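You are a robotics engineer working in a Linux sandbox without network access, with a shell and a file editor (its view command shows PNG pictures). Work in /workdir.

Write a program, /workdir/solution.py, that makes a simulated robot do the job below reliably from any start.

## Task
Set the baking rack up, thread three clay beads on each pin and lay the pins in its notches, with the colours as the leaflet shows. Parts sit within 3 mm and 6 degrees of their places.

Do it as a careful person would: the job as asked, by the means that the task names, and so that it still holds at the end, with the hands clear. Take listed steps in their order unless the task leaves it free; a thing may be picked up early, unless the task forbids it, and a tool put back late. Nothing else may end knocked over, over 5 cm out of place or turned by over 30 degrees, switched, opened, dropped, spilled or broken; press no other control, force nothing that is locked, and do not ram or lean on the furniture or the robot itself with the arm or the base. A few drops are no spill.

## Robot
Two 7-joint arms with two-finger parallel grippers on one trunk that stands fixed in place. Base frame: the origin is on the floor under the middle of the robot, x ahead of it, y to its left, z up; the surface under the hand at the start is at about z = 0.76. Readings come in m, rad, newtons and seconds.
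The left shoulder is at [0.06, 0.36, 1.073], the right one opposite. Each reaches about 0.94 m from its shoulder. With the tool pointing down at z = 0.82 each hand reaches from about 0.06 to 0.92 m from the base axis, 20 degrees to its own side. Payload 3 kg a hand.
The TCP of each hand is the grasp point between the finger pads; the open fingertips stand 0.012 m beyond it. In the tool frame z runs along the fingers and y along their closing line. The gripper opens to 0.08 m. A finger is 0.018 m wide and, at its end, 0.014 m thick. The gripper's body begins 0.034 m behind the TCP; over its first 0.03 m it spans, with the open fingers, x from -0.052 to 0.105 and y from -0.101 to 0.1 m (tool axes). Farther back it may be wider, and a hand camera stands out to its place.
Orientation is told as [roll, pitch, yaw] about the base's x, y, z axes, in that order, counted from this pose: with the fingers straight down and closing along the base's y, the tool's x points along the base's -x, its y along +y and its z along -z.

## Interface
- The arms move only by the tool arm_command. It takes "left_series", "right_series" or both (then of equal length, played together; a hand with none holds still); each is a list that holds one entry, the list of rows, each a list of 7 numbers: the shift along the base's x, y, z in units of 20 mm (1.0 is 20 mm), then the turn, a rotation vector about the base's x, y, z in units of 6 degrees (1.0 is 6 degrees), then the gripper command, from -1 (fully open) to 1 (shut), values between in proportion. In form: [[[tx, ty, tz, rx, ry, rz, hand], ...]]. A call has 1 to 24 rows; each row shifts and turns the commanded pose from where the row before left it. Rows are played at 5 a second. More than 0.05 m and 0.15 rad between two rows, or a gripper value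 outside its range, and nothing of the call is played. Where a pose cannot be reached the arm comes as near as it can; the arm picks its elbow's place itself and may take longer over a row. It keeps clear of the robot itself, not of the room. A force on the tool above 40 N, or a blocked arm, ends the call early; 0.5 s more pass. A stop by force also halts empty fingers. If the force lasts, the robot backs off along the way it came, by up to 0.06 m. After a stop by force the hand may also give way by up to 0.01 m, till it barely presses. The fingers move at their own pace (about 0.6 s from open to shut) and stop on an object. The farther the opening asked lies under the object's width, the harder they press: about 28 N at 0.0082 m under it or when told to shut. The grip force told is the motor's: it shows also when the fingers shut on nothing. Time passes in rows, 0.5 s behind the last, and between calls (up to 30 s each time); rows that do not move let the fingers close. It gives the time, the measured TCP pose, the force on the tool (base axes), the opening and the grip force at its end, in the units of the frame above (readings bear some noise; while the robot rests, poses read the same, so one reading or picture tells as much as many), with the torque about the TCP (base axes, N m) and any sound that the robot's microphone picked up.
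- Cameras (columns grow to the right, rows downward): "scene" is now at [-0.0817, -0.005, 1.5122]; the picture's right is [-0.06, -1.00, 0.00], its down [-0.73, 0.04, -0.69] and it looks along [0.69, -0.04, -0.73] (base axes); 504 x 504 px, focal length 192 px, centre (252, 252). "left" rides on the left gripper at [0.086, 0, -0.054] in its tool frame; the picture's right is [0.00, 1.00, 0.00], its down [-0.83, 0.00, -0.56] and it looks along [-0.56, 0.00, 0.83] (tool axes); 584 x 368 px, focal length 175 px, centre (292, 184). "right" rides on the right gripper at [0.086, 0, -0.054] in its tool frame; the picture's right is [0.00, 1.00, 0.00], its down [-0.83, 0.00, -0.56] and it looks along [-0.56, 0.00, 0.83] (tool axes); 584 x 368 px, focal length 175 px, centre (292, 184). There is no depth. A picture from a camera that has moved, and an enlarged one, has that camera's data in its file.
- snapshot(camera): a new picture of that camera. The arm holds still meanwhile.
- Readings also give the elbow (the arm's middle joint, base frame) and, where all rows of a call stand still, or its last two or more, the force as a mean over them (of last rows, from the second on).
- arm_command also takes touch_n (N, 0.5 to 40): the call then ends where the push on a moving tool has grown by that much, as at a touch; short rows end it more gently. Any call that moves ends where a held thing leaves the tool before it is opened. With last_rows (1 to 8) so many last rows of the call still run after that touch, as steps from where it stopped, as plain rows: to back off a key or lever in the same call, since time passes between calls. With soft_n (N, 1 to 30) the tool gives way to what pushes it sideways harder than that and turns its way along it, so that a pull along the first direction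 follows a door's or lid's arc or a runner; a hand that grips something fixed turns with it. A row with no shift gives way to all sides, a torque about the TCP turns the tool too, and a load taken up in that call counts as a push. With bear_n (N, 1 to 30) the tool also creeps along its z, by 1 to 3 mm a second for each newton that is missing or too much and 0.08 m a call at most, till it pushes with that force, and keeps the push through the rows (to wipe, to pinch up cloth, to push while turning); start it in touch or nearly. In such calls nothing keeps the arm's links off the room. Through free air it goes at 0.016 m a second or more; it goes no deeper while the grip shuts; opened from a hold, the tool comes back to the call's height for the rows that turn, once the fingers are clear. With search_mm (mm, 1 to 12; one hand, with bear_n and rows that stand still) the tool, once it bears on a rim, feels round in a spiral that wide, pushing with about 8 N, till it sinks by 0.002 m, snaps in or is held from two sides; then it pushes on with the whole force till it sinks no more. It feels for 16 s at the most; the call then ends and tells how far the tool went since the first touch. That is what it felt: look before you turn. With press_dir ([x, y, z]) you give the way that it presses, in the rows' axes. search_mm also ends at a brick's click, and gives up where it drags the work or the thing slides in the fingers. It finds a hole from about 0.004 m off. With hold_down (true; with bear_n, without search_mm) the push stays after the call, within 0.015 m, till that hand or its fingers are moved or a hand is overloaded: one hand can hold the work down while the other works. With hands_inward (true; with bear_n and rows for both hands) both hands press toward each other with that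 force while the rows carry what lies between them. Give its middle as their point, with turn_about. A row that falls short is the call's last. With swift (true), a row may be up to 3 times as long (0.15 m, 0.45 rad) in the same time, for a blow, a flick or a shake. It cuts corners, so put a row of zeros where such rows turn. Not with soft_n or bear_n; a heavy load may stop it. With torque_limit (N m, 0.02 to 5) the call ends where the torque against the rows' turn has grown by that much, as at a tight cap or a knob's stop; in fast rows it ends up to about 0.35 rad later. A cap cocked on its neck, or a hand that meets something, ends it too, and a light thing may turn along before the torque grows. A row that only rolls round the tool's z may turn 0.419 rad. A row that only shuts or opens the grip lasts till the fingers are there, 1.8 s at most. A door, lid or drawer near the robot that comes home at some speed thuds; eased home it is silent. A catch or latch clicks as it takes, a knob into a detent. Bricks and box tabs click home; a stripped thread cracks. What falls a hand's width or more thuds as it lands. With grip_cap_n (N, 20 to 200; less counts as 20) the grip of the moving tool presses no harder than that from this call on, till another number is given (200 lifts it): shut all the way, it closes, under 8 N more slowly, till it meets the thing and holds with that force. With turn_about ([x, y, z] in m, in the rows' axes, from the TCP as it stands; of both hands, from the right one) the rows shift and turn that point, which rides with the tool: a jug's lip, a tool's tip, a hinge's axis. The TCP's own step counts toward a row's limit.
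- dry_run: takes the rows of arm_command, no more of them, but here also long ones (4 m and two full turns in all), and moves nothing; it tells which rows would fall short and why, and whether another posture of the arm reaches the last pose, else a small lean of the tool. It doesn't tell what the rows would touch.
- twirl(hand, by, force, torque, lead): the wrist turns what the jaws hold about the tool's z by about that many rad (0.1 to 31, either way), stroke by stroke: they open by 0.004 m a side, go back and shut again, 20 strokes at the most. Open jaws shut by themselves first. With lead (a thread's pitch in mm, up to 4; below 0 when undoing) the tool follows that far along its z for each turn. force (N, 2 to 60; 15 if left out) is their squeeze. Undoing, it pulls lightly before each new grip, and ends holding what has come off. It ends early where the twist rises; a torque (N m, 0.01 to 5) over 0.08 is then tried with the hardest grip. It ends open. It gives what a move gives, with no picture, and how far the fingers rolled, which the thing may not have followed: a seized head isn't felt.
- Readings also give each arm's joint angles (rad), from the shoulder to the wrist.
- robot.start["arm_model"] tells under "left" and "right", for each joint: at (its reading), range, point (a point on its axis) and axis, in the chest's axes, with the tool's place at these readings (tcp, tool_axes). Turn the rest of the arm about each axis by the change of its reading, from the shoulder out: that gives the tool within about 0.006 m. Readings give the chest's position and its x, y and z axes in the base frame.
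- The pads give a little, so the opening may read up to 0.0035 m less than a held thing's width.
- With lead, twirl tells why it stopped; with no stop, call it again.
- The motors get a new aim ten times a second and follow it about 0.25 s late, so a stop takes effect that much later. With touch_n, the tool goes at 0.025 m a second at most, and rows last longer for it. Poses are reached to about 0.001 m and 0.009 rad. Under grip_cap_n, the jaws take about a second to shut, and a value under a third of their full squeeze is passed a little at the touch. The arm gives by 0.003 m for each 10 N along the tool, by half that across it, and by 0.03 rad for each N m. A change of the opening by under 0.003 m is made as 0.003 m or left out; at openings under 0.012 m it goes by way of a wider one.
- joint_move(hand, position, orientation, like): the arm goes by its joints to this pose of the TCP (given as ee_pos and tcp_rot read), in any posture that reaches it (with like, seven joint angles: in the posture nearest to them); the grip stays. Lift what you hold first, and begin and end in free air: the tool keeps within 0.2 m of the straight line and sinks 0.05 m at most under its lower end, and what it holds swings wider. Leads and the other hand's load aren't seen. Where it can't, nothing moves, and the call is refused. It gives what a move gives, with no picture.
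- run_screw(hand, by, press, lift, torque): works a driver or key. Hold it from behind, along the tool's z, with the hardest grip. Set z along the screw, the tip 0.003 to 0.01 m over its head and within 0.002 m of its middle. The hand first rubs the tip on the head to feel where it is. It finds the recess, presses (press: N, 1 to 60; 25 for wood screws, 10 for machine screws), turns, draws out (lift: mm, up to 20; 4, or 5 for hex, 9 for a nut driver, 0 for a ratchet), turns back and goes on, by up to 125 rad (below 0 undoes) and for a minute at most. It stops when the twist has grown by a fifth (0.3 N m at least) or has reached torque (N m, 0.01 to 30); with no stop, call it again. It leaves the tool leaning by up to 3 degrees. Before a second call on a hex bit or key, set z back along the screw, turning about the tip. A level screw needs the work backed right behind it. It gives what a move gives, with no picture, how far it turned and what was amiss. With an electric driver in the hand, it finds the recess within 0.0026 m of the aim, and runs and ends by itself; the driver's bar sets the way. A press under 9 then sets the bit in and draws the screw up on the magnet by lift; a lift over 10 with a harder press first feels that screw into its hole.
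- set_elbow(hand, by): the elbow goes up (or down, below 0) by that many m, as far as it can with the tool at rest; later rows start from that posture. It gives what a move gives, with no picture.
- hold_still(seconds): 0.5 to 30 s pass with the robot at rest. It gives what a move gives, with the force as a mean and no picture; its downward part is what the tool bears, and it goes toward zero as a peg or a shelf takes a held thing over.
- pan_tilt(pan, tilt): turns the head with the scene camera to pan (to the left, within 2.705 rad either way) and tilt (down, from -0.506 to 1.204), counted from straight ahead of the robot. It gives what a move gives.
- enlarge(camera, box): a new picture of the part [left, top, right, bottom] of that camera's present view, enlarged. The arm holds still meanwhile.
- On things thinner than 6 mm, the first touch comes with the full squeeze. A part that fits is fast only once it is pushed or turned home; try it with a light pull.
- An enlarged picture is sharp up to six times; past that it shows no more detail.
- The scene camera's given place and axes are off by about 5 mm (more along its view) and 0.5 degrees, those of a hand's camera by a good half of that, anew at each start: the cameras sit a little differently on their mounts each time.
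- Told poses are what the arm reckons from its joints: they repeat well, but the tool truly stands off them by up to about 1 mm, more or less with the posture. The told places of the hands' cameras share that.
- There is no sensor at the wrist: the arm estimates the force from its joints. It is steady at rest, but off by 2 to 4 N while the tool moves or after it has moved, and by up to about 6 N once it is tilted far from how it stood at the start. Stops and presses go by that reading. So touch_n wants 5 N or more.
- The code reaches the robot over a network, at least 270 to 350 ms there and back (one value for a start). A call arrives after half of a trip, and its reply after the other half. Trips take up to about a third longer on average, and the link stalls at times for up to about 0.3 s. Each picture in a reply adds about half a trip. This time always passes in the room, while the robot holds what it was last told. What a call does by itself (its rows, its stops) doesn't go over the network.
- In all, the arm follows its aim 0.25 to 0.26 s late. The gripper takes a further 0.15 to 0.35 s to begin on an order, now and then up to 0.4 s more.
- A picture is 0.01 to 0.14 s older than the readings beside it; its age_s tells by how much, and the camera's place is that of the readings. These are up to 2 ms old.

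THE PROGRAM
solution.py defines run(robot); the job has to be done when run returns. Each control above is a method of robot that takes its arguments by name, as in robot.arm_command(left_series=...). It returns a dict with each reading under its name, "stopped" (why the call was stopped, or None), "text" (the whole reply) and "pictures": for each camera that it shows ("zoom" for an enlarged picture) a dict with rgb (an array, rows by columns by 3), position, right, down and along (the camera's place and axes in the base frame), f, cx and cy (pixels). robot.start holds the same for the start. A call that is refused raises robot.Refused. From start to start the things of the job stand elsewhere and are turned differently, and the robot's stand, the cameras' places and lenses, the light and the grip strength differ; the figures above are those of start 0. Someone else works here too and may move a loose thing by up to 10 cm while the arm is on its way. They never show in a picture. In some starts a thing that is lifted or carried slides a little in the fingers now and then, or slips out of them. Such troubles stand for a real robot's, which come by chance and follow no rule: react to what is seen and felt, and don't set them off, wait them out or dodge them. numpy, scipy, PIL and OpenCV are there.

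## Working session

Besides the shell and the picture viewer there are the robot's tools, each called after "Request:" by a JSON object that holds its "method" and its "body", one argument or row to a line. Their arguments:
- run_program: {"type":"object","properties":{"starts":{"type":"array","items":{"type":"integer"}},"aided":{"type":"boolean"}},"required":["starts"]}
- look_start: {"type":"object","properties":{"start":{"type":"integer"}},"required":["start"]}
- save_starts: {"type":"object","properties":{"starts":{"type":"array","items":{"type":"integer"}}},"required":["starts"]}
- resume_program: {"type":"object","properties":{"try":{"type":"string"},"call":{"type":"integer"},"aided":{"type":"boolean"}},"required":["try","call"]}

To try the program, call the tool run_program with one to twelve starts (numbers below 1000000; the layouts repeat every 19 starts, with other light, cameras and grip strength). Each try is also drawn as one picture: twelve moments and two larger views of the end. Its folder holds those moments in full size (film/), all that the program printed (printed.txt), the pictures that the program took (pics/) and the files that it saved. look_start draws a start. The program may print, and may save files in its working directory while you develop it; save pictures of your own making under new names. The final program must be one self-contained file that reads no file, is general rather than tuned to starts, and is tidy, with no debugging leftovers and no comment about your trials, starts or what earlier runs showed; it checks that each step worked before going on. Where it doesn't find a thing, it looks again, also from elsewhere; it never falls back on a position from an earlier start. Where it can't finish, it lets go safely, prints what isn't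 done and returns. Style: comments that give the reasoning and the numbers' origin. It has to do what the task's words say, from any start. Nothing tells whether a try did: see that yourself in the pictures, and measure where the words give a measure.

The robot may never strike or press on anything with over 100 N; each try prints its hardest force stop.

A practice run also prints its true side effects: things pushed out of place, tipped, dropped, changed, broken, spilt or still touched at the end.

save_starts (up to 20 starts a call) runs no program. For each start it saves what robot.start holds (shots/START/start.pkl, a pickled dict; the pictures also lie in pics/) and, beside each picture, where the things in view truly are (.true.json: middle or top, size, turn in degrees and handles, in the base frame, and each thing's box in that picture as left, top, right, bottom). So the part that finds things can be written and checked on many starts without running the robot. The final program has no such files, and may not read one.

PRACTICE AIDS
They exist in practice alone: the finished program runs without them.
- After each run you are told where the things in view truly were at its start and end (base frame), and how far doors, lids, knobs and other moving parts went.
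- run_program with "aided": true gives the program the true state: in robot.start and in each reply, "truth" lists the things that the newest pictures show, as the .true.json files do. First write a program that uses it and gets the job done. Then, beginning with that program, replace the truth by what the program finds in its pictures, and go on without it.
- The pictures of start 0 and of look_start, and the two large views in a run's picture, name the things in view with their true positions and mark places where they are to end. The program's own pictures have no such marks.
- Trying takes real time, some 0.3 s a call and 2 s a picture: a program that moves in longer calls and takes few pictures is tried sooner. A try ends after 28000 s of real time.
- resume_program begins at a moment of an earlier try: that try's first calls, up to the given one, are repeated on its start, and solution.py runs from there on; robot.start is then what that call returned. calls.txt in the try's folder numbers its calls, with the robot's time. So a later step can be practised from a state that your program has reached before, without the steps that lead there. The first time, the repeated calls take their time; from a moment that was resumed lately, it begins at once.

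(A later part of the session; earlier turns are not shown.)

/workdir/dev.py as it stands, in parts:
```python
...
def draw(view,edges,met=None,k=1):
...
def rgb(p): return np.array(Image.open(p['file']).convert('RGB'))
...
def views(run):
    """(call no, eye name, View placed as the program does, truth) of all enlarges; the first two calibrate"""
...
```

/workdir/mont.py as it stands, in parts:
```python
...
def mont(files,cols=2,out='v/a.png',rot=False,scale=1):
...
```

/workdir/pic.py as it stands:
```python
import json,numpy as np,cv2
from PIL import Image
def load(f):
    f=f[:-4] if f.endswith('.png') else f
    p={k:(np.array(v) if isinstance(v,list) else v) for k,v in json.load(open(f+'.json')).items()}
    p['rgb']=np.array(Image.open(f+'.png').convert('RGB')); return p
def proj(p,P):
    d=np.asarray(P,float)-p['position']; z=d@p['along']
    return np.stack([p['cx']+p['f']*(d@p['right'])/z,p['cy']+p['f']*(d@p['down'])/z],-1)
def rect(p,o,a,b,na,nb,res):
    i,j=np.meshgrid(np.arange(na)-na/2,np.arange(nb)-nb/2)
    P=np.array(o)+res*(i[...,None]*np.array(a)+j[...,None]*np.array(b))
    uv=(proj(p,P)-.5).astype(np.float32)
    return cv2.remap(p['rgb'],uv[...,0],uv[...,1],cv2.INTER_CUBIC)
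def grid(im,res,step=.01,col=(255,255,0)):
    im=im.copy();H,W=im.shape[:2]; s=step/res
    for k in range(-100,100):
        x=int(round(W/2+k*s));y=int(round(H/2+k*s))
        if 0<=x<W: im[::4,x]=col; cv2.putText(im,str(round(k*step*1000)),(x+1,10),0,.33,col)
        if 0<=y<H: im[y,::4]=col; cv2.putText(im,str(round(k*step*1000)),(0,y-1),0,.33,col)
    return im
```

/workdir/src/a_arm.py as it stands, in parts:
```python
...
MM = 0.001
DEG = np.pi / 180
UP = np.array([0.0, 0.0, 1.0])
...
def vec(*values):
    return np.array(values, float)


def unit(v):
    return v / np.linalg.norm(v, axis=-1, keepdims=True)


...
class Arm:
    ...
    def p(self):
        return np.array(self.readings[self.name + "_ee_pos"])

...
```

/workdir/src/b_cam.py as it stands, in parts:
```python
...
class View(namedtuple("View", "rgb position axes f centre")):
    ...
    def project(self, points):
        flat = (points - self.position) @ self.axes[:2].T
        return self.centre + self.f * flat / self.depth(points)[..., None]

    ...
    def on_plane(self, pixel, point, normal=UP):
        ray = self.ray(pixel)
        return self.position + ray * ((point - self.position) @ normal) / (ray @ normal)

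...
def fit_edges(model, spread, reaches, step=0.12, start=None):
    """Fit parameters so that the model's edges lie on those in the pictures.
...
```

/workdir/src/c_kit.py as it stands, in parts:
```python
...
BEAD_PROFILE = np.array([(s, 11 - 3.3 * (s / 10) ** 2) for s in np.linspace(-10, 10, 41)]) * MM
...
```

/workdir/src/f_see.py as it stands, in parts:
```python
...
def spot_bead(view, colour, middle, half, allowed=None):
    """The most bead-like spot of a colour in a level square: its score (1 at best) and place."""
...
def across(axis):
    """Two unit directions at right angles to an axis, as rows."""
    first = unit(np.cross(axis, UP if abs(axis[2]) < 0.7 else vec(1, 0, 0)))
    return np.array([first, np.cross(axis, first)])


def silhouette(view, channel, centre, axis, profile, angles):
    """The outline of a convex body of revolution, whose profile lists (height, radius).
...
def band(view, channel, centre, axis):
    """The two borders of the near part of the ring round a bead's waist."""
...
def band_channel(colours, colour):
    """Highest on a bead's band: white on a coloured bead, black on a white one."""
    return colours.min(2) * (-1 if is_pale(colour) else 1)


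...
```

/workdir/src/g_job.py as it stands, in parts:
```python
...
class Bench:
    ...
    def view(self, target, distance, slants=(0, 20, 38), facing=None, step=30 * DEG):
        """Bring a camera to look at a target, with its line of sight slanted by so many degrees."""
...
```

```bash
cd /workdir && cat src/g_job.py
```

```text
# ---------------------------------------------------------------------------
# Getting about and looking
# ---------------------------------------------------------------------------

PIN_NAMES = "far", "middle", "near"


def best(options):
    """The first of the (rating, choice) pairs that leaves ample room, else the best one."""
    top, found = 0.0, None
    for rating, choice in options:
        if rating is not None and rating > top + 0.05:
            top, found = rating, choice
            if top > 1.8:
                break
    return found


def both(first, second):
    return None if first is None or second is None else min(first, second)


def holding(held, target, yaw, tilt):
    """The pose that brings a point, given in tool axes, to a target."""
    return Pose(target - Pose(target, yaw, tilt).R @ held, yaw, tilt)


def cubes(points, half):
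    return np.reshape(points, (-1, 3, 1)) + vec(-half, half)


class Bead:
    """A bead that the leaflet asks for, and where it was last seen loose."""

    def __init__(self, pin, place, colour):
        self.name = f"bead {place + 1} of the {PIN_NAMES[pin]} pin"
        self.pin, self.place, self.colour = pin, place, colour
        self.centre = None
        self.threaded = False


class Bench:
    """The two arms at the board: finds the kit, keeps track of it and moves among it."""

    def __init__(self, robot):
        self.robot = robot
        readings = dict(robot.start)
        self.arms = [Arm(robot, name, readings) for name in ("left", "right")]
        self.eyes = {arm: Eye(arm) for arm in self.arms}
        self.active = self.room = self.board = self.base = self.leaflet = None
        self.beads = []

    def park(self, arm):
        """High up and close to its own side, out of the way of the other arm."""
        bearing = 40 * DEG * np.sign(arm.kinematics.shoulder[1])
        pose = Pose(arm.kinematics.shoulder + 0.33 * level(bearing) + 0.08 * UP, bearing, 0.0)
        if np.linalg.norm(arm.p - pose.p) > 20 * MM:
            arm.move(*(self.room.route(arm, pose) if self.room else [arm.pose.at_height(pose.p[2]), pose]))

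    def travel(self, arm, pose, load=None):
        if arm is not self.active:
            self.park(self.arms[arm is self.arms[0]])
            self.active = arm
        arm.move(*self.room.route(arm, pose, load))

    def by_preference(self):
        return sorted(self.arms, key=lambda arm: arm is not self.active)

    @staticmethod
    def yaws(arm, point, step, through):
        """The yaws worth trying at a point, those that need least turning first."""
        return sorted(arm.kinematics.yaws(point, step, through), key=lambda yaw: abs(yaw - arm.pose.yaw))

    def look(self, points, radius=0.0):
        return self.eyes[self.active].look(points, radius)

    def view(self, target, distance, slants=(0, 20, 38), facing=None, step=30 * DEG):
        """Bring a camera to look at a target, with its line of sight slanted by so many degrees."""
        def options():
            for slant, arm in itertools.product(slants, self.by_preference()):
                for yaw in self.yaws(arm, target, step, self.board.yaw if facing is None else facing):
                    pose = holding(CAMERA_MOUNT + distance * CLEAR_SIGHT, target, yaw, (18 - slant) * DEG)
                    yield self.room.rate(arm, pose, FULL_OPENING, least=AMPLE_GAP + 2 * MM), (arm, pose)

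        choice = best(options())
        if choice is None:
            raise Trouble("no hand can look there")
        self.travel(*choice)

    def calibrate(self):
        for arm, eye in self.eyes.items():
            # The dark pads may stand against something dark: turning changes the background.
            for attempt in range(5):
                if eye.calibrate():
                    break
                arm.move(Pose(arm.p + 10 * MM * UP, arm.pose.yaw + 0.5 * (attempt + 1) * (-1) ** attempt, 0.0))
            else:
                raise Trouble(f"the {arm.name} camera does not see its fingers")

    def scene_views(self):
        yield View.of(self.robot.start["pictures"]["scene"])
        for arm in self.arms:
            self.park(arm)
        for pan in 0.0, 0.6, -0.6:
            self.robot.pan_tilt(pan=pan, tilt=0.8)
            yield View.of(self.robot.snapshot(camera="scene")["pictures"]["scene"])

    def find_kit(self):
        for scene in self.scene_views():
            rough = find_board(scene)
            if rough is None:
                continue
            self.furnish(rough)
            # From afar the base's place is good to 3 cm; a closer look makes it good to a millimetre.
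            for distance, doubt in (0.26, 30 * MM), (0.17, 5 * MM):
                self.view(self.board.origin, distance)
                base = fit_base(self.look(self.board.at(rectangle(*BASE)), doubt + 10 * MM), self.board, doubt)
                if base is None:
                    break
                self.furnish(base)
            else:
                return
        raise Trouble("the board with the rack's base is not to be seen")

    def furnish(self, board):
        """Enter the kit as it stands at the start."""
        self.board = self.base = board
        self.room = Room(board)
        self.room.things.update(base=box_top(board, BASE), block=box_top(board, PIN_BLOCK),
                                holder=box_top(board, SIDE_HOLDER))
        self.enter_leaflet(Frame(board.at(LEAFLET_HOME), board.yaw), 70 * MM)
        for side, home in enumerate(SIDE_HOMES):
            self.enter_side(side, board.at(home), board.yaw)
        for pin, foot in enumerate(PIN_FEET):
            self.enter_pin(pin, board.at(foot), UP)

    def enter_leaflet(self, frame, doubt):
        card = sheet(LEAFLET_MIDDLE, vec(LEAFLET_HALF[0] + doubt, 0, 0), LEAFLET_HALF[1] * LEAFLET_SLOPE, 12 * MM)
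        self.room.things["leaflet"] = balls(frame.at(card), 3 * MM + doubt / 4)

    def enter_side(self, side, centre, yaw):
        plate = sheet(np.zeros(3), vec(0, SIDE_HALF[1], 0), UP * (SIDE_HALF[2] - SIDE_HALF[0]), 6 * MM)
        self.room.things["side", side] = balls(Frame(centre, yaw).at(plate), SIDE_HALF[0])

    def enter_pin(self, pin, foot, axis):
        stack = [COLLAR_TOP + (bead.place + 0.5) * BEAD_LENGTH for bead in self.beads if bead.pin == pin and bead.threaded]
        self.room.things["pin", pin] = np.r_[
            balls(foot + np.linspace(PIN_RADIUS, PIN_LENGTH - PIN_RADIUS, 25)[:, None] * axis, PIN_RADIUS),
            balls(foot + np.reshape(stack, (-1, 1)) * axis, BEAD_RADIUS)]

    def enter_bead(self, bead, centre):
        bead.centre = centre
        self.room.things[bead] = balls([] if centre is None else centre, BEAD_RADIUS + 1 * MM)

    def read_colours(self):
        home = self.board.at(LEAFLET_HOME)
        reach = sheet(home, 0.14 * self.board.R[:, 0], 0.075 * self.board.R @ LEAFLET_SLOPE, 1)
        for distance, slants in (0.26, (53, 40, 65)), (0.32, (40, 30)), (0.22, (65, 53)):
            self.view(home, distance, slants, self.board.yaw + np.pi / 2, 2 * np.pi)
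            found = read_leaflet(self.look(reach), self.board)
            if found:
                self.leaflet, self.colours = found
                self.enter_leaflet(self.leaflet, 0.0)
                self.beads = [Bead(pin, place, self.colours[pin, place]) for pin in range(3) for place in range(3)]
                return
        raise Trouble("the leaflet cannot be read")

    def may_lie(self, view, bead, places, ruled_out):
        """Where a spot of the bead's colour can be the bead, and not its drawing or a glint."""
        normal = self.leaflet.R @ np.cross(vec(1, 0, 0), LEAFLET_SLOPE)
        sight = places - view.position
        share = ((self.leaflet.origin - view.position) @ normal) / (sight @ normal)
        on_card = self.leaflet.local(view.position + share[..., None] * sight) - LEAFLET_MIDDLE
        drawn = ((share > 0) & (share < 1) & (np.abs(on_card[..., 0]) < LEAFLET_HALF[0])
                 & (np.abs(on_card @ LEAFLET_SLOPE) < LEAFLET_HALF[1]))
        allowed = ~drawn
        if is_pale(bead.colour):
            allowed &= ~within(BASE, self.base.local(places)) & ~within(SIDE_HOLDER, self.board.local(places))
        for place in ruled_out:
            allowed &= np.linalg.norm(places - place, axis=-1) > 15 * MM
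        return allowed

    def spot_beads(self, middle, half, beads, ruled_out=(), slants=(0, 20, 38)):
        """Look at a square of the desk; yields each bead's best score and place in it."""
        middle = vec(*middle[:2], self.board.origin[2] + MAT + 7 * MM)
        self.view(middle, 0.1 + 1.3 * half, slants)
        view = self.look(Frame(middle, self.board.yaw).at(rectangle(0, 0, 0, half, half)), BEAD_RADIUS)
        for bead in beads:
            yield spot_bead(view, bead.colour, middle, 1.3 * half,
                            lambda places: self.may_lie(view, bead, places, ruled_out))

    def patches(self):
        """Squares that cover the board and a hand's width round it."""
        return [self.board.at(u, v, 0) for u, v in
                ((0.29, 0.055), (0.29, -0.165), (0.045, -0.165), (0.045, 0.055), (-0.2, 0.055), (-0.2, -0.165))]

    def survey(self):
        """Note roughly where each bead lies."""
        sightings = [list(self.spot_beads(patch, 0.135, self.beads)) for patch in self.patches()]
        for bead, seen in zip(self.beads, zip(*sightings)):
            score, place = max(seen, key=lambda sighting: sighting[0])
            self.enter_bead(bead, place if score > 0.2 else None)

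    def measure_bead(self, bead, near, half):
        """The bead's centre and axis from where the active hand is, or None."""
        view = self.look(near, half + BEAD_RADIUS)
        score, place = spot_bead(view, bead.colour, near, half)
        if score < 0.1:
            return None
        place = view.on_plane(view.project(place), UP * (self.room.floor(place) + BEAD_LENGTH / 2))
        guesses = [(place, axis) for axis in [UP] + [level(yaw) for yaw in np.arange(0, 180, 30) * DEG]]
        found = fit_bead(view, bead.colour, guesses, np.diag([2, 2, 0.8]) * MM)
        if found is None or not has_colour(view, found[0], bead.colour, self.colours.reshape(9, 3)):
            return None
        centre, axis = found
        self.enter_bead(bead, centre)
        return centre, UP if abs(axis[2]) > 0.7 else level(heading(axis))

    def sightings(self, bead, ruled_out):
        """Places where the bead may be: where it was, then round there, then anywhere."""
        squares = [(patch, 0.135, slants) for slants in ((0, 20, 38), (30, 15)) for patch in self.patches()]
        if bead.centre is not None:
            squares.insert(0, (bead.centre, 0.12, (0, 20, 38)))
            yield bead.centre
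        for middle, half, slants in squares:
            for _ in range(3):
                (score, place), = self.spot_beads(middle, half, [bead], ruled_out, slants)
                if score < 0.2:
                    break
                yield place

    def find_bead(self, bead):
        """The centre and axis of a loose bead, from a close look."""
        ruled_out = []
        for place in self.sightings(bead, ruled_out):
            self.view(place, 0.17, (30, 15, 42))
            found = self.measure_bead(bead, place, 20 * MM)
            if found:
                return found
            if place is not bead.centre:
                ruled_out.append(place)
        self.enter_bead(bead, None)
        raise Trouble(f"{bead.name} is not to be found")
```

```bash
cd /workdir && cat src/h_job.py; cat rec.py dev.py mk.sh mont.py tab.py
```

```text
# ---------------------------------------------------------------------------
# The job
# ---------------------------------------------------------------------------

# How a hand takes a bead: the arm, its pose, its opening, and the tilt at which the bead's hole is upright.
Grasp = namedtuple("Grasp", "arm pose opening upright")


class Job(Bench):

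    def take(self, arm, pose, least, most):
        """Come down round a part with open fingers, and grip it."""
        arm.settle(pose.at_height(arm.p[2]))
        if arm.feel(pose, step=4 * MM, touch=8):
            raise Trouble("the fingers met something on their way down")
        arm.settle(pose)
        if not least < arm.grip(0.0) < most:
            raise Trouble(f"the fingers closed to {arm.width / MM:.1f} mm")

    def let_go(self, arm, opening, rise):
        arm.grip(opening)
        arm.move(arm.pose.moved(rise * UP), step=15 * MM)

    # --- Sides -------------------------------------------------------------

    def mount_side(self, side):
        """Take a side from its holder and stand it in its slot."""
        opening, name = 16 * MM, ("side", side)
        home = self.board.at(SIDE_HOMES[side])
        seated = vec(SLOTS[side], 0, SIDE_HALF[2] - SLOT_DEPTH)

        def options():
            # The hand is wider than the way to the pins, so it has to pass between two of them.
            for tilt, arm, along in itertools.product(vec(0, -15, 15, -25, 25) * DEG, self.by_preference(),
                                                      vec(7.5, 0, -7.5, 20, -20, 32, -32) * MM):
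                grip = vec(0, along, 6 * MM)
                for yaw in self.yaws(arm, home, np.pi, self.board.yaw + np.pi / 2):
                    take = Pose(home + self.board.R @ grip, yaw, tilt)
                    put = Pose(self.base.at(seated + grip), yaw, tilt)
                    # Next to the other side there is never much room, so the pins are judged apart.
                    sides = [("side", 0), ("side", 1), "base", "holder"]
                    if min(self.room.gap([pose], opening, [name]) for pose in (take, put)) > 1.5 * MM:
                        yield both(*(self.room.rate(arm, pose, opening, sides) for pose in (take, put))), (arm, take, grip)

        choice = best(options())
        if choice is None:
            raise Trouble("no hand can carry a side to its slot")
        arm, take, grip = choice
        arm.opening = opening
        self.travel(arm, take.moved(50 * MM * UP))
        found = fit_side(self.look(home + self.board.R[:, 1] * vec([-0.06], [0.06]) + SIDE_HALF[2] * UP, 12 * MM),
                         home, self.board.yaw, vec(2.5 * MM, 2.5 * MM, 0.8 * MM, 0.5 * DEG, 0.1 * DEG))
        if found is None:
            raise Trouble("the side is not in its holder")
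        self.take(arm, take._replace(p=found[0] + self.board.R @ grip), 2.5 * MM, 7 * MM)
        held, tilt = arm.R.T @ (found[0] - arm.p), arm.pose.tilt
        del self.room.things[name]
        arm.move(arm.pose.moved(20 * MM * UP), step=4 * MM)

        plate = sheet(np.zeros(3), self.board.R[:, 1] * SIDE_HALF[1], UP * SIDE_HALF[2], 20 * MM)
        load = cubes(held + plate @ arm.R, 3 * MM)
        hover = holding(held, self.base.at(seated + (SLOT_DEPTH + 15 * MM) * UP), take.yaw, tilt)
        self.travel(arm, hover, load)
        view = self.look(self.base.at(rectangle(*BASE)), 10 * MM)
        base = fit_base(view, self.base, 3 * MM)
        dbg('  base', base and ((base.origin - self.base.origin) / MM).round(1))
        again = fit_side(view, arm.p + arm.R @ held, self.board.yaw, vec(0.5 * MM, 2 * MM, 2 * MM, 0.2 * DEG, 2 * DEG))
        base = base or self.base
        seat = holding(held, base.at(seated), take.yaw + wrap(base.yaw - self.board.yaw), tilt)
        arm.settle(seat.moved((SLOT_DEPTH + 4 * MM) * UP))
        touched = arm.feel(seat.moved(-1 * MM * UP))
        dbg('  side', side, arm.name, round(tilt / DEG), grip[1], 'touched', touched, ((arm.p - seat.p) / MM).round(1), arm.force)
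        self.let_go(arm, opening, 50 * MM)
        self.enter_side(side, base.at(seated), base.yaw)
        centre = base.at(seated)
        found = fit_side(self.look(centre + self.board.R[:, 1] * vec([-0.06], [0.06]) + SIDE_HALF[2] * UP, 12 * MM),
                         centre, base.yaw, vec(2 * MM, 2 * MM, 4 * MM, 0.5 * DEG, 2 * DEG))

    # --- Beads -------------------------------------------------------------

    def grasps(self, bead, centre, axis, any_way=False):
        """Rated ways to take a loose bead; any_way gives up on being able to thread it from the grasp."""
        lying = axis[2] < 0.5 and not any_way
        # A lying bead is taken with the tool leaning along its hole, and then turned by a right angle.
        tilts = [(35, -55), (25, -65), (-15, 75)] if lying else [(t, t) for t in (0, -15, 15, 28)]
        for (tilt, upright), arm in itertools.product(np.array(tilts) * DEG, self.by_preference()):
            # The lowest corner of a fingertip stays 2 mm off the floor.
            height = self.room.floor(centre) + 14 * MM * np.cos(tilt) + 9 * MM * abs(np.sin(tilt))
            yaws = self.yaws(arm, centre, np.pi, heading(axis)) if lying else self.yaws(arm, centre, 15 * DEG, self.board.yaw)
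            for (opening, ahead), yaw in itertools.product(vec([40, 0], [30, 0], [30, 4], [30, -4]) * MM, yaws):
                pose = Pose(centre + ahead * level(yaw), yaw, tilt).at_height(height)
                yield self.room.rate(arm, pose, opening, [bead]), Grasp(arm, pose, opening, upright)

    def tip(self, pin):
        return self.board.at(PIN_FEET[pin]) + PIN_LENGTH * UP

    def threadings(self, arm, pin, held, tilt):
        """Rated poses in which a held bead is well down on a pin."""
        target = self.tip(pin) - 7 * MM * UP
        for yaw in self.yaws(arm, target, 15 * DEG, self.board.yaw):
            pose = holding(held, target, yaw, tilt)
            yield self.room.rate(arm, pose, 34 * MM, [("pin", pin)], least=4 * MM), pose

    def plan_bead(self, bead, centre, axis):
        """The best grasp from which the same hand can thread the bead, or None."""
        onward = {}

        def options():
            for rating, grasp in self.grasps(bead, centre, axis):
                key = grasp.arm, grasp.upright
                if rating is not None and key not in onward:
                    held = grasp.pose.R.T @ (centre - grasp.pose.p)
                    pose = best(self.threadings(grasp.arm, bead.pin, held, grasp.upright))
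                    onward[key] = pose and self.room.rate(grasp.arm, pose, 34 * MM, [("pin", bead.pin)])
                yield both(rating, onward.get(key)), grasp

        return best(options())

    def pick_bead(self, bead, grasp, centre, axis):
        """Take a bead.  Returns its centre and axis in tool axes."""
        arm, pose = grasp.arm, grasp.pose
        arm.opening = grasp.opening
        self.travel(arm, pose.moved(45 * MM * UP))
        found = self.measure_bead(bead, centre, 8 * MM)
        if found is None or abs(found[1] @ axis) < np.cos(15 * DEG):
            raise Trouble(f"{bead.name} is no longer as it was")
        swing = 0.0 if axis[2] > 0.5 else wrap(heading(found[1]) - heading(axis), np.pi)
        self.take(arm, Pose(pose.p + (found[0] - centre) * vec(1, 1, 0), pose.yaw + swing, pose.tilt), 17 * MM, 26 * MM)
        held = (arm.R.T @ (found[0] - arm.p)) * vec(1, 0, 1), arm.R.T @ found[1]
        self.room.things.pop(bead)
        arm.move(arm.pose.moved(40 * MM * UP), step=15 * MM)
        return held

    def bead_in_hand(self, view, bead, centre, axis):
        """Measure a held bead anew, since it may have slid or turned; all in tool axes."""
        arm = self.active
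        guesses = [(arm.p + arm.R @ centre - sag * UP, arm.R @ axis) for sag in vec(0, 3, 6, -3) * MM]
        found = fit_bead(view, bead.colour, guesses, np.diag([2, 0.6, 2]) * MM @ arm.R.T)
        if found is None:
            raise Trouble(f"{bead.name} is not to be seen between the fingers")
        dbg('  in hand', ((arm.R.T @ (found[0] - arm.p) - centre) / MM).round(1), ((arm.R.T @ found[1] - axis) / DEG).round(1))
        return arm.R.T @ (found[0] - arm.p), arm.R.T @ found[1]

    def thread(self, bead):
        centre, axis = self.find_bead(bead)
        grasp = self.plan_bead(bead, centre, axis)
        if grasp is None:
            self.shift_bead(bead, centre, axis)
            raise Trouble(f"{bead.name} had to be moved first")
        arm, pin, tilt = grasp.arm, bead.pin, grasp.upright
        dbg(bead.name, arm.name, 'tilt', round(grasp.pose.tilt / DEG), 'open', grasp.opening)
        held, axis = self.pick_bead(bead, grasp, centre, axis)
        load = cubes(held, BEAD_RADIUS)
        down = best(self.threadings(arm, pin, held, tilt))
        foot, bare = self.board.at(PIN_FEET[pin]), PIN_LENGTH - COLLAR_TOP - bead.place * BEAD_LENGTH - 15 * MM
        for _ in range(3):
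            # Two looks from different heights tell how far away the tip is, too.
            views = []
            for rise in 0.085, 0.045:
                self.travel(arm, down.moved(rise * UP), load)
                views.append(self.look([self.tip(pin), self.tip(pin) - 30 * MM * UP] + [arm.p + arm.R @ held] * len(views), 16 * MM))
            held, axis = self.bead_in_hand(views[-1], bead, held, axis)
            tip = fit_standing_pin(views, foot, bare)
            if tip is None:
                raise Trouble(f"the tip of the {PIN_NAMES[pin]} pin is not to be seen")
            tilt += wrap(np.arctan2(axis[0], axis[2]) * -1 - tilt, np.pi)
            goal = holding(held, tip - 7 * MM * UP, down.yaw, tilt)
            arm.settle(goal.moved(22 * MM * UP))
            touched = arm.feel(goal)
            dbg('  thread tilt', round(tilt / DEG), 'touched', touched, ((arm.p - goal.p) / MM).round(1), arm.force)
            if arm.p[2] - goal.p[2] < 8 * MM:
                break
            arm.move(arm.pose.moved(15 * MM * UP), step=5 * MM)
        else:
            raise Trouble(f"{bead.name} does not go onto its pin")
        self.let_go(arm, 34 * MM, 50 * MM)
        self.check_threaded(bead, tip)

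    def check_threaded(self, bead, tip):
        foot = self.board.at(PIN_FEET[bead.pin])
        axis = unit(tip - foot)
        place = foot + (COLLAR_TOP + (bead.place + 0.5) * BEAD_LENGTH) * axis
        bead.centre = place
        for attempt in range(3):
            if attempt:
                self.view(place, 0.17, (45, 35), self.board.yaw + attempt * np.pi / 3, 2 * np.pi / 3)
            view = self.look(place, 20 * MM)
            found = fit_bead(view, bead.colour, [(place, axis)], np.diag([2, 2, 1.5]) * MM, 3 * DEG)
            if found and np.linalg.norm(found[0] - place) < 5 * MM and has_colour(view, found[0], bead.colour, self.colours.reshape(9, 3)):
                bead.threaded = True
                self.enter_pin(bead.pin, foot, axis)
                return
        raise Trouble(f"{bead.name} is not on its pin")

    def shift_bead(self, bead, centre, axis):
        """Move a bead that cannot be threaded from where it is to a free spot near the pins."""
        grasp = best(self.grasps(bead, centre, axis, any_way=True))
        if grasp is None:
            raise Trouble(f"no hand can get at {bead.name}")
        dbg('shift', bead.name, grasp.arm.name)
        held, _ = self.pick_bead(bead, grasp, centre, axis)
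        self.put_down(bead, held, grasp.pose.tilt)

    def put_down(self, bead, held, tilt):
        arm = self.active
        things = np.concatenate(list(self.room.things.values()))
        spots = self.board.at(sheet(vec(0.1, -0.04, MAT + BEAD_RADIUS), vec(0.15, 0, 0), vec(0, 0.1, 0), 25 * MM)).reshape(-1, 3)
        spots = [spot for spot in spots if np.linalg.norm((things[:, :3] - spot)[:, :2], axis=1).min() > 45 * MM]
        spots.sort(key=lambda spot: np.linalg.norm(spot - self.board.origin))
        poses = (holding(held, spot, yaw, tilt) for spot in spots for yaw in self.yaws(arm, spot, 45 * DEG, self.board.yaw))
        pose = best((self.room.rate(arm, pose.moved(3 * MM * UP), 34 * MM), pose) for pose in poses)
        if pose is None:
            raise Trouble(f"there is no free spot for {bead.name}")
        self.travel(arm, pose.moved(30 * MM * UP), cubes(held, BEAD_RADIUS))
        arm.feel(pose.moved(-1.5 * MM * UP), step=3 * MM, touch=5)
        self.enter_bead(bead, arm.p + arm.R @ held)
        self.let_go(arm, 34 * MM, 40 * MM)

    # --- Pins --------------------------------------------------------------

    def in_notches(self, pin, shift=0.0):
        return self.base.at(shift, NOTCHES[pin], NOTCH_HEIGHT)

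    def lay(self, pin):
        """Take a threaded pin by its tip, turn it level and lay it in its notches."""
        opening, name, colours = 18 * MM, ("pin", pin), self.colours[pin]
        # The grasp point is so near the tip that the fingers stay outside the rack.
        reach = PIN_LENGTH / 2 - 5.5 * MM
        foot = self.board.at(PIN_FEET[pin])

        def options():
            for tilt, arm in itertools.product(vec(-45, -55, -35) * DEG, self.by_preference()):
                point = self.in_notches(pin, reach + 0.5 * MM)
                puts = (Pose(point, yaw, tilt + np.pi / 2) for yaw in self.yaws(arm, point, 2 * np.pi, self.base.yaw))
                rack = [name, "base", ("side", 0)]
                put = best((self.room.rate(arm, pose, opening, rack), pose) for pose in puts)
                for yaw in self.yaws(arm, foot, 15 * DEG, self.board.yaw) if put else ():
                    take = Pose(foot + (PIN_LENGTH / 2 + reach) * UP, yaw, tilt)
                    yield both(self.room.rate(arm, take, opening, [name]), self.room.rate(arm, put, opening, rack)), (arm, take, put)

        choice = best(options())
        if choice is None:
            raise Trouble(f"no hand can carry the {PIN_NAMES[pin]} pin to the rack")
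        arm, take, put = choice
        dbg('pin', pin, arm.name, round(take.tilt / DEG))
        arm.opening = opening
        views = []
        for rise in 0.09, 0.04:
            self.travel(arm, take.moved(rise * UP))
            views.append(self.look([self.tip(pin), self.tip(pin) - 25 * MM * UP], 16 * MM))
        tip = fit_standing_pin(views, foot, 25 * MM)
        if tip is None:
            raise Trouble(f"the tip of the {PIN_NAMES[pin]} pin is not to be seen")
        axis = unit(tip - foot)
        self.take(arm, take._replace(p=tip - 5.5 * MM * axis), 2 * MM, 7 * MM)
        held = Skewer(arm.R.T @ (tip - PIN_LENGTH / 2 * axis - arm.p), arm.R.T @ axis, STACKED)
        del self.room.things[name]
        arm.move(arm.pose.moved(25 * MM * UP), step=4 * MM)

        load = cubes(held.middle + np.linspace(-0.055, 0.035, 6)[:, None] * held.axis, BEAD_RADIUS)
        # Until it is over the rack the pin stays a little tip up, so that the beads rest on the collar.
        self.travel(arm, holding(held.middle, self.in_notches(pin) + 50 * MM * UP, put.yaw, put.tilt - 10 * DEG), load)
        arm.move(holding(held.middle, self.in_notches(pin, 3 * MM) + 28 * MM * UP, put.yaw, put.tilt), turn_step=0.06)
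        guess = Skewer(arm.p + arm.R @ held.middle, arm.R @ held.axis, held.beads)
        view = self.look(np.r_[guess.middle + np.outer([-0.065, 0.06], guess.axis), self.base.at(rectangle(*BASE))], 5 * MM)
        seen = fit_skewer(view, colours, guess, 3 * MM, 0.5 * MM)
        base = fit_base(view, self.base, 3 * MM)
        dbg('  base', base and ((base.origin - self.base.origin) / MM).round(1))
        if seen is None:
            raise Trouble(f"the {PIN_NAMES[pin]} pin is not to be seen in the hand")
        self.base = base or self.base
        middle = arm.R.T @ (seen.middle - arm.p)
        yaw, tilt = arm.pose.yaw + wrap(self.base.yaw - heading(seen.axis)), arm.pose.tilt + np.arcsin(seen.axis[2])
        # It goes down 3 mm to the right, where collar and beads have equal room, and slides home at the bottom.
        arm.settle(holding(middle, self.in_notches(pin, 3 * MM) + 20 * MM * UP, yaw, tilt))
        touched = arm.feel(holding(middle, self.in_notches(pin, 3 * MM) + 1.5 * MM * UP, yaw, tilt))
        goal = holding(middle, self.in_notches(pin, 0.7 * MM) + 0.5 * MM * UP, yaw, tilt)
        touched2 = arm.feel(goal, step=1 * MM)
        dbg('  lay touched', touched, touched2, ((arm.p - goal.p) / MM).round(1), arm.force)
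        self.let_go(arm, opening, 40 * MM)
        self.enter_pin(pin, self.in_notches(pin, -PIN_LENGTH / 2), self.base.R[:, 0])

    def measure_laid(self, pin):
        """A laid pin as seen from above, in the base's frame."""
        place = self.in_notches(pin)
        self.view(place, 0.15, (0, 15, 30), self.base.yaw, np.pi / 2)
        view = self.look(self.base.at(rectangle(*BASE) + vec(0, 0, NOTCH_HEIGHT)), 8 * MM)
        base = fit_base(view, self.base, 3 * MM) or self.base
        seen = fit_skewer(view, self.colours[pin], Skewer(base.at(0, NOTCHES[pin], NOTCH_HEIGHT), base.R[:, 0], STACKED), 2 * MM, 2 * MM)
        if seen:
            self.base = base
            seen = Skewer(base.local(seen.middle), seen.axis @ base.R, seen.beads)
            dbg('  laid', pin, ((seen.middle - vec(0, NOTCHES[pin], NOTCH_HEIGHT)) / MM).round(1), (seen.axis[1:] / DEG).round(1), ((seen.middle[0] + seen.beads - BEAD_PLACES) / MM).round(1))
        return seen

    def slide_beads(self, pin, seen):
        """Slide the beads off the collar to their places, by the first of them."""
        opening = 27 * MM
        shift = np.mean(BEAD_PLACES - seen.middle[0] - seen.beads)
        centre = self.base.at(seen.middle + seen.beads[0] * seen.axis) - 0.7 * MM * UP
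        poses = ((arm, Pose(centre + 5 * MM * UP + ahead * self.base.R[:, 0], yaw, tilt))
                 for tilt, ahead in vec([0, 1], [15, 3], [-15, 3]) * vec(DEG, MM) for arm in self.by_preference()
                 for yaw in self.yaws(arm, centre, np.pi, self.base.yaw))
        choice = best((self.room.rate(arm, pose, opening, [("pin", pin)], least=0.5 * MM), (arm, pose)) for arm, pose in poses)
        if choice is None:
            raise Trouble(f"no hand can get at the beads of the {PIN_NAMES[pin]} pin")
        arm, pose = choice
        arm.opening = opening
        self.travel(arm, pose.moved(45 * MM * UP))
        found = fit_bead(self.look(centre, 20 * MM), self.colours[pin, 0], [(centre, self.base.R[:, 0])], np.diag([2, 2, 1]) * MM, 2 * DEG)
        dbg('  first bead', found and ((found[0] - centre) / MM).round(1))
        if found:
            pose = pose.moved(found[0] - centre)
        self.take(arm, pose, 17 * MM, 26 * MM)
        # Lifted by half its play, the bead is clear of the pin and does not drag it along.
        arm.feel(arm.pose.moved(0.6 * MM * UP))
        arm.feel(arm.pose.moved(shift * self.base.R[:, 0]), step=1 * MM)
        self.let_go(arm, opening, 40 * MM)

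    def insist(self, step, *arguments, tries=4):
        for _ in range(tries):
            try:
                return step(*arguments)
            except Trouble as trouble:
                print(f"Trying again: {trouble}.")
                arm = self.active
                self.let_go(arm, max(arm.width + 10 * MM, arm.opening), 40 * MM)
        raise Trouble("gave up")

    def do(self):
        self.calibrate()
        self.find_kit()
        self.read_colours()
        self.survey()
        for side in range(2):
            self.insist(self.mount_side, side, tries=1)
        for bead in self.beads:
            self.insist(self.thread, bead)
        for pin in range(3):
            self.insist(self.lay, pin, tries=1)
        for pin in range(3):
            self.slide_beads(pin, self.measure_laid(pin))
            self.measure_laid(pin)
        self.park(self.active)


def run(robot):
    Job(robot).do()

import pickle as _pk, traceback as _tb
_job=run
class _Rec:
    def __init__(s,r):
        s._r=r; s.start=r.start; s.Refused=r.Refused; s.log=[]; s._add('start',{},r.start)
    def _add(s,name,kw,rep):
        o={k:v for k,v in rep.items() if k!='pictures'}
        o['pictures']={c:{k:v for k,v in p.items() if k!='rgb'} for c,p in rep.get('pictures',{}).items()}
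        s.log.append((name,kw,o))
    def __getattr__(s,n):
        def f(**kw):
            rep=getattr(s._r,n)(**kw); s._add(n,kw,rep); return rep
        return f
def run(robot):
    r=_Rec(robot)
    try: _job(r)
    except Exception: print(_tb.format_exc())
    finally: _pk.dump(r.log,open('log.pkl','wb'))
import json,glob,pickle,time,sys,os
from PIL import Image
for f in sorted(glob.glob('/workdir/src/[0a-y]_*.py')): exec(compile(open(f).read(),f,'exec'))
from mont import mont
from pic import load
np.set_printoptions(suppress=True,linewidth=170)
def V(f): return View.of(load(f))
def draw(view,edges,met=None,k=1):
    im=cv2.resize(view.rgb.astype(np.uint8),None,fx=k,fy=k,interpolation=cv2.INTER_CUBIC)
    for i,e in enumerate(edges):
        px=e.pixels if hasattr(e,'pixels') else e
        for j,p in enumerate(px):
            c=(0,255,0) if met is None or met[i][j] else (255,0,255)
            x,y=np.floor(p*k).astype(int)
            if 0<=x<im.shape[1] and 0<=y<im.shape[0]: im[y:y+1+(k>1),x:x+1+(k>1)]=c
    return im
def replay(run):
    """list of (call index, name, kw, reply with pictures loaded) for the calls with pictures"""
    f=glob.glob(run+'/**/log.pkl',recursive=True)[0]; log=pickle.load(open(f,'rb'))
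    files=sorted(glob.glob(run+'/pics/*.json')); files=[x for x in files if not x.endswith('true.json') and '/000_' not in x]
    files.sort(key=lambda x:int(os.path.basename(x).split('_')[0]))
    k=0; out=[]; rd={}
    for i,(n,kw,r) in enumerate(log):
        rd.update(r); r=dict(rd); 
        if i==0:
            for c,p in r['pictures'].items(): p['file']=run+'/pics/000_'+c+'.png'
        else:
            for c,p in r['pictures'].items():
                p['file']=files[k][:-5]+'.png'; k+=1
        out.append((i,n,kw,r))
    assert k==len(files),(k,len(files))
    return out
def rgb(p): return np.array(Image.open(p['file']).convert('RGB'))
def tool(r,h): return np.array(r[h+'_ee_pos']),Rotation.from_euler('xyz',r[h+'_tcp_rot']).as_matrix()@TOOL_DOWN
def views(run):
    """(call no, eye name, View placed as the program does, truth) of all enlarges; the first two calibrate"""
    L=replay(run); st=L[0][3]; out=[]
    class A: pass
    eyes={}
    for i,n,kw,r in L:
        if n!='enlarge' or kw['camera']=='scene': continue
        h=kw['camera']; pic=dict(r['pictures']['zoom']); pic['rgb']=rgb(pic)
        if h not in eyes:
            a=A(); a.name=h; a.robot=A(); a.robot.start={'pictures':{h:dict(st['pictures'][h],rgb=np.zeros((368,584,3)))}}
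            eyes[h]=e=Eye(a); a.p,a.R=tool(r,h); a.width=r[h+'_gripper_width']
            a.robot.enlarge=lambda **k:{'pictures':{'zoom':pic}}; e.calibrate()
        e=eyes[h]; e.arm.p,e.arm.R=tool(r,h)
        v=e.placed(View.of(pic)); out.append(namedtuple('Shot','i hand view truth p R width file told')(i,h,v,r.get('truth',[]),e.arm.p,e.arm.R,r[h+'_gripper_width'],pic['file'],pic['position']))
    return out
def true_board(s):
    from tab import things,frame
    c,R,yaw=frame(things(s%19)); return Frame(vec(*c,.783),yaw*DEG)
#!/bin/sh
cat src/[0a-h]_*.py "$@" rec.py > solution.py
import sys,numpy as np
from PIL import Image,ImageDraw
def mont(files,cols=2,out='v/a.png',rot=False,scale=1):
    ims=[Image.open(f).convert('RGB') if isinstance(f,str) else Image.fromarray(np.asarray(f,np.uint8)).convert('RGB') for f in files]
    if rot: ims=[i.rotate(180) for i in ims]
    if scale!=1: ims=[i.resize((int(i.width*scale),int(i.height*scale)),Image.LANCZOS) for i in ims]
    w=max(i.width for i in ims);h=max(i.height for i in ims)
    rows=-(-len(ims)//cols)
    g=Image.new('RGB',(w*cols,h*rows))
    d=ImageDraw.Draw(g)
    for k,i in enumerate(ims):
        g.paste(i,((k%cols)*w,(k//cols)*h))
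        if isinstance(files[k],str): d.text(((k%cols)*w+3,(k//cols)*h+3),files[k].split('/')[-1][:-4],fill=(255,255,0))
    g.save(out)
if __name__=='__main__':
    a=sys.argv[1:]
    o={}
    while '=' in a[0]:
        k,v=a.pop(0).split('='); o[k]=v if k=='out' else eval(v)
    mont(a,**o)
import json,glob,numpy as np,sys,pickle
def things(s):
    out={}
    for c in ['scene','left','right']:
        for t in json.load(open(f'shots/{s}/pics/000_{c}.true.json'))['things']:
            out[(t['name'],tuple(t['centre']))]=t
    return list(out.values())
def frame(T):
    S=[t for t in T if t['name']=='notched rack side']
    a=np.radians(S[0]['yaw']);R=np.array([[np.cos(a),-np.sin(a)],[np.sin(a),np.cos(a)]])
    c=np.mean([t['centre'][:2] for t in S],0)
    return c+R@[.235,.025],R,S[0]['yaw']
if __name__=='__main__':
  for s in range(19):
    T=things(s)
    c,R,yaw=frame(T)
    d=pickle.load(open(f'shots/{s}/start.pkl','rb'))
    print('==',s,c.round(3),yaw,'L',np.round(d['left_ee_pos'],2),'R',np.round(d['right_ee_pos'],2))
    for n in ['clay bead','bead rack leaflet']:
      o=[]
      for t in T:
        if t['name']!=n: continue
        l=R.T@(np.array(t['centre'][:2])-c)
        o.append('(%d,%d,%d%s)'%(round(l[0]*1e3),round(l[1]*1e3),round(t['centre'][2]*1e3),'' if t['tilt']==0 else ' T%d'%t['tilt']))
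        if 'leaf' in n: o.append(str(t['yaw']-yaw))
      if o and (s>6 and n=='clay bead' or 'leaf' in n): print('   ',n[:8],' '.join(sorted(o)))
```

```bash
cd /workdir && cat > t1.py <<'E'
from dev import *
S=views('runs/016_start1')
for k,s in enumerate(S): print(k,s.i,s.hand,s.file[-12:],s.p.round(3),round(s.width,4),s.view.rgb.shape,round(s.view.f))
print([ (t['name'],t['centre']) for t in S[-1].truth][:20])
E
python t1.py
```

```text
0 1 left 001_zoom.png [0.518 0.186 1.074] 0.0801 (368, 584, 3) 392
1 2 right 002_zoom.png [ 0.609 -0.191  1.107] 0.0801 (368, 584, 3) 392
2 5 left 006_zoom.png [0.73  0.035 0.965] 0.0801 (368, 584, 3) 298
3 7 left 009_zoom.png [ 0.658 -0.056  0.875] 0.0801 (368, 584, 3) 344
4 9 left 011_zoom.png [ 0.735 -0.101  0.979] 0.0801 (368, 584, 3) 484
5 12 right 016_zoom.png [ 0.77  -0.311  0.974] 0.0801 (368, 584, 3) 246
6 14 right 019_zoom.png [ 0.55  -0.312  0.974] 0.0801 (368, 584, 3) 246
7 16 right 021_zoom.png [ 0.55  -0.067  0.973] 0.0801 (368, 584, 3) 245
8 18 right 024_zoom.png [ 0.746 -0.09   0.973] 0.0801 (368, 584, 3) 246
9 22 right 030_zoom.png [0.649 0.211 0.974] 0.0801 (368, 584, 3) 299
10 24 right 032_zoom.png [0.428 0.21  0.973] 0.0801 (368, 584, 3) 298
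11 28 left 038_zoom.png [0.663 0.226 0.85 ] 0.0157 (368, 584, 3) 234
12 37 left 049_zoom.png [ 0.691 -0.028  0.828] 0.0049 (368, 584, 3) 221
13 44 left 058_zoom.png [ 0.691 -0.029  0.862] 0.0157 (368, 584, 3) 246
14 46 left 061_zoom.png [0.641 0.265 0.853] 0.0157 (368, 584, 3) 305
15 55 left 072_zoom.png [0.666 0.048 0.827] 0.0049 (368, 584, 3) 280
16 60 left 078_zoom.png [0.666 0.048 0.853] 0.0157 (368, 584, 3) 303
17 62 left 081_zoom.png [ 0.46  -0.086  0.888] 0.0157 (368, 584, 3) 715
18 64 left 083_zoom.png [ 0.447 -0.085  0.822] 0.0399 (368, 584, 3) 1037
19 74 left 095_zoom.png [0.697 0.158 0.976] 0.0196 (368, 584, 3) 491
20 76 left 098_zoom.png [0.696 0.157 0.936] 0.0196 (368, 584, 3) 317
21 80 left 102_zoom.png [ 0.446 -0.096  0.882] 0.0297 (368, 584, 3) 719
22 82 left 105_zoom.png [ 0.447 -0.15   0.953] 0.0297 (368, 584, 3) 306
23 85 right 109_zoom.png [ 0.77  -0.311  0.974] 0.0801 (368, 584, 3) 246
24 87 right 111_zoom.png [ 0.549 -0.312  0.974] 0.0801 (368, 584, 3) 245
25 89 right 113_zoom.png [ 0.549 -0.066  0.974] 0.0801 (368, 584, 3) 245
26 91 right 116_zoom.png [ 0.745 -0.091  0.974] 0.0801 (368, 584, 3) 246
27 95 right 121_zoom.png [0.648 0.21  0.974] 0.0801 (368, 584, 3) 299
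28 99 left 126_zoom.png [0.664 0.377 0.888] 0.0297 (368, 584, 3) 715
29 101 left 128_zoom.png [0.654 0.374 0.822] 0.0395 (368, 584, 3) 1037
30 112 left 141_zoom.png [0.696 0.158 0.977] 0.0199 (368, 584, 3) 487
31 114 left 143_zoom.png [0.697 0.158 0.936] 0.0199 (368, 584, 3) 318
32 121 left 151_zoom.png [0.696 0.157 0.976] 0.0199 (368, 584, 3) 493
33 123 left 153_zoom.png [0.697 0.157 0.936] 0.0199 (368, 584, 3) 316
34 128 left 158_zoom.png [0.697 0.159 0.94 ] 0.0339 (368, 584, 3) 637
35 130 left 161_zoom.png [0.683 0.16  0.924] 0.0339 (368, 584, 3) 1037
36 132 left 163_zoom.png [ 0.59  -0.252  0.889] 0.0339 (368, 584, 3) 715
37 134 left 165_zoom.png [ 0.583 -0.247  0.831] 0.0399 (368, 584, 3) 893
38 138 left 169_zoom.png [ 0.592 -0.252  0.892] 0.0497 (368, 584, 3) 715
39 140 left 172_zoom.png [ 0.583 -0.247  0.83 ] 0.0399 (368, 584, 3) 893
40 144 left 176_zoom.png [ 0.592 -0.253  0.892] 0.0497 (368, 584, 3) 719
41 146 left 178_zoom.png [ 0.584 -0.248  0.83 ] 0.0399 (368, 584, 3) 893
42 150 left 182_zoom.png [ 0.592 -0.253  0.892] 0.0497 (368, 584, 3) 719
43 152 left 185_zoom.png [ 0.583 -0.248  0.83 ] 0.0399 (368, 584, 3) 888
[('notched rack side', [0.66, 0.048, 0.797]), ('notched rack side', [0.66, -0.029, 0.797]), ('bead pin', [0.57, 0.15, 0.835]), ('clay bead', [0.699, 0.15, 0.813]), ('clay bead', [0.583, -0.247, 0.779]), ('clay bead', [0.553, -0.056, 0.779]), ('bead pin', [0.635, 0.15, 0.835]), ('clay bead', [0.506, 0.018, 0.779]), ('clay bead', [0.509, -0.236, 0.779]), ('clay bead', [0.508, -0.068, 0.779]), ('bead pin', [0.7, 0.15, 0.835]), ('clay bead', [0.776, -0.299, 0.77]), ('clay bead', [0.631, -0.224, 0.779]), ('clay bead', [0.635, -0.113, 0.779]), ('baking rack base', [0.66, 0.01, 0.776]), ('bead board', [0.62, 0.01, 0.775])]
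```

```bash
cd /workdir && cat > t1.py <<'E'
from dev import *
S=views('runs/016_start1')
mont([S[k].file for k in (17,18,36,37,19,20,30,31)],2,rot=True)
E
python t1.py
```

```text
(no output)
```

View /workdir/v/a.png

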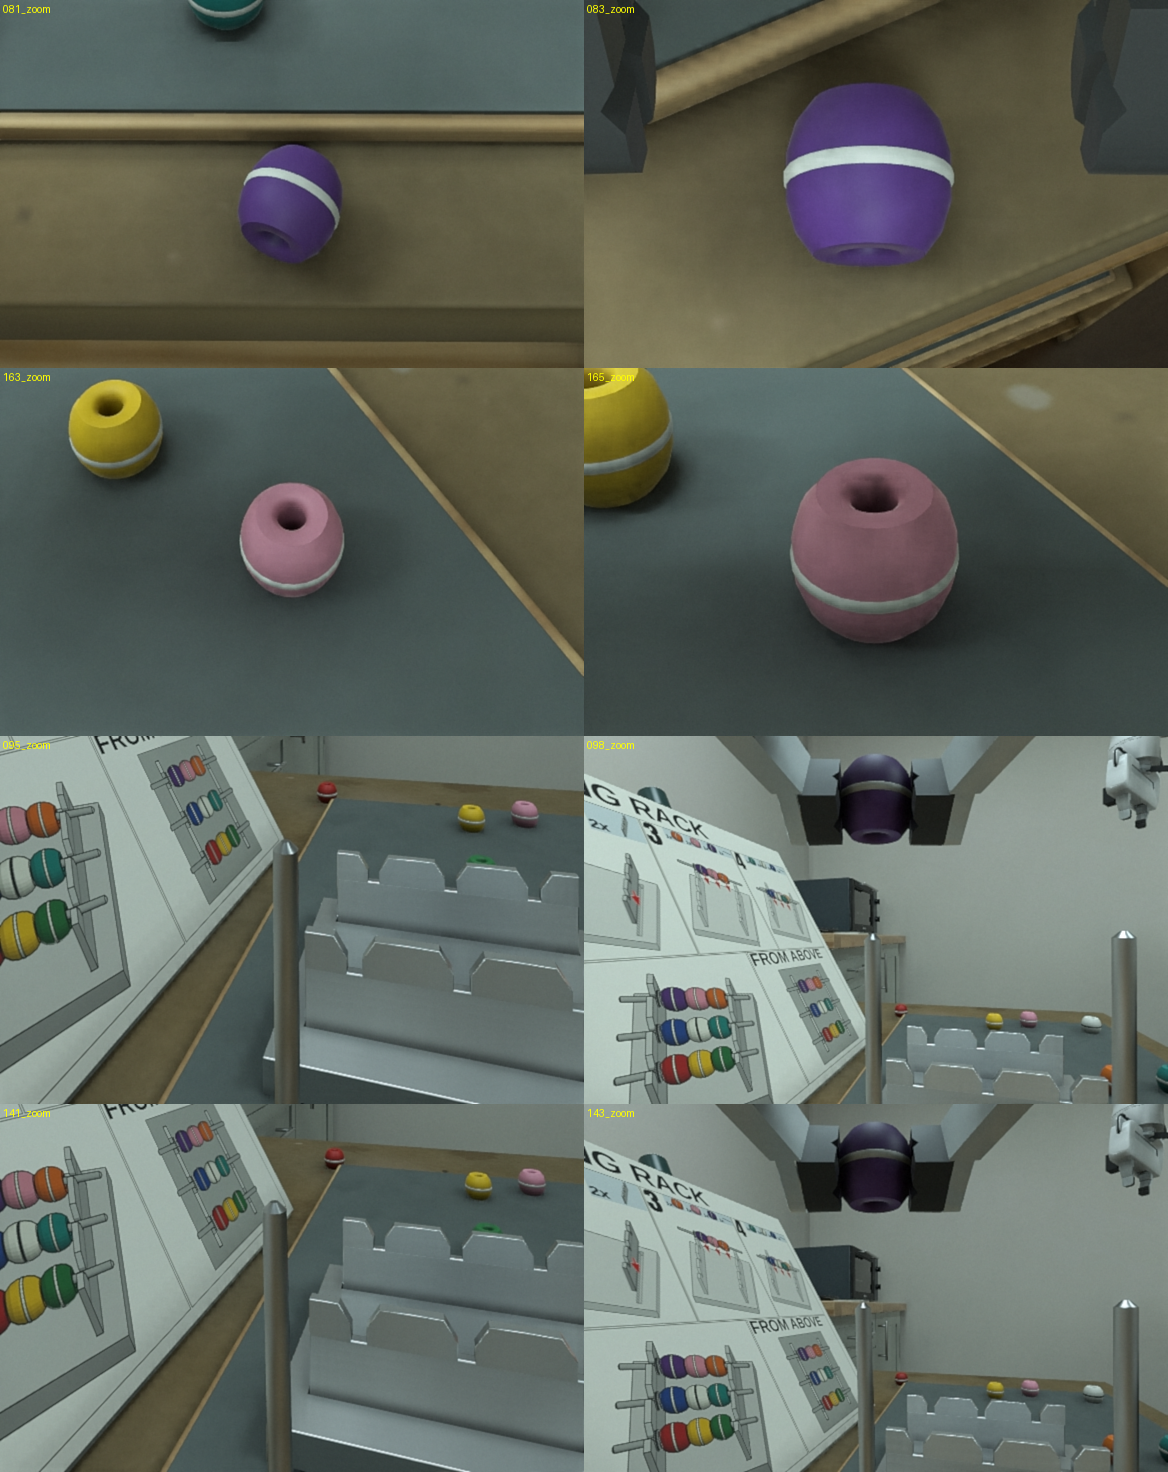

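```bash
cd /workdir && cat > t1.py <<'E'
from dev import *
S=views('runs/016_start1')
ims=[]
pink=vec(170,100,125)
for k in (36,37):
    s=S[k]; v=s.view
    c=vec(0.583,-0.247,0.779)
    sc,place=spot_bead(v,pink,c,8*MM); print(sc,place)
    place = v.on_plane(v.project(place), UP * 0.779)
    col=v.colours; ch=band_channel(col,pink)
    for cen in (c,place):
        def placed(x): return cen+x[:3], unit(UP+x[3:]@across(UP))
        def model(x): return [silhouette(v,col,*placed(x),BEAD_PROFILE,np.arange(5,360,10)*DEG),band(v,ch,*placed(x))]
        ims.append(draw(v,model(np.zeros(5))))
        x,met=fit_edges(model,[2*MM,2*MM,.8*MM,10*DEG,10*DEG],vec(3,2,1.2,.7,.5)*MM,0.3)
        print(k,(x/MM).round(1),[m.mean() for m in met])
    ims.append(draw(v,model(x),met))
mont(ims,3,rot=True)
E
python t1.py
```

```text
0.7987503409385681 [ 0.583  -0.2485  0.779 ]
36 [ -0.6  -0.5   0.3 105.9 183. ] [np.float64(0.7777777777777778), np.float64(0.42857142857142855)]
36 [ -0.7   0.9   0.2 130.3 152.4] [np.float64(0.7777777777777778), np.float64(0.4642857142857143)]
0.5989088416099548 [ 0.5875 -0.25    0.779 ]
37 [-0.8 -0.2 -0.6 -3.1  8.3] [np.float64(0.5833333333333334), np.float64(0.9285714285714286)]
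37 [  1.5  -0.6   0.1 -36.3 -72.5] [np.float64(0.19444444444444445), np.float64(0.0)]
```

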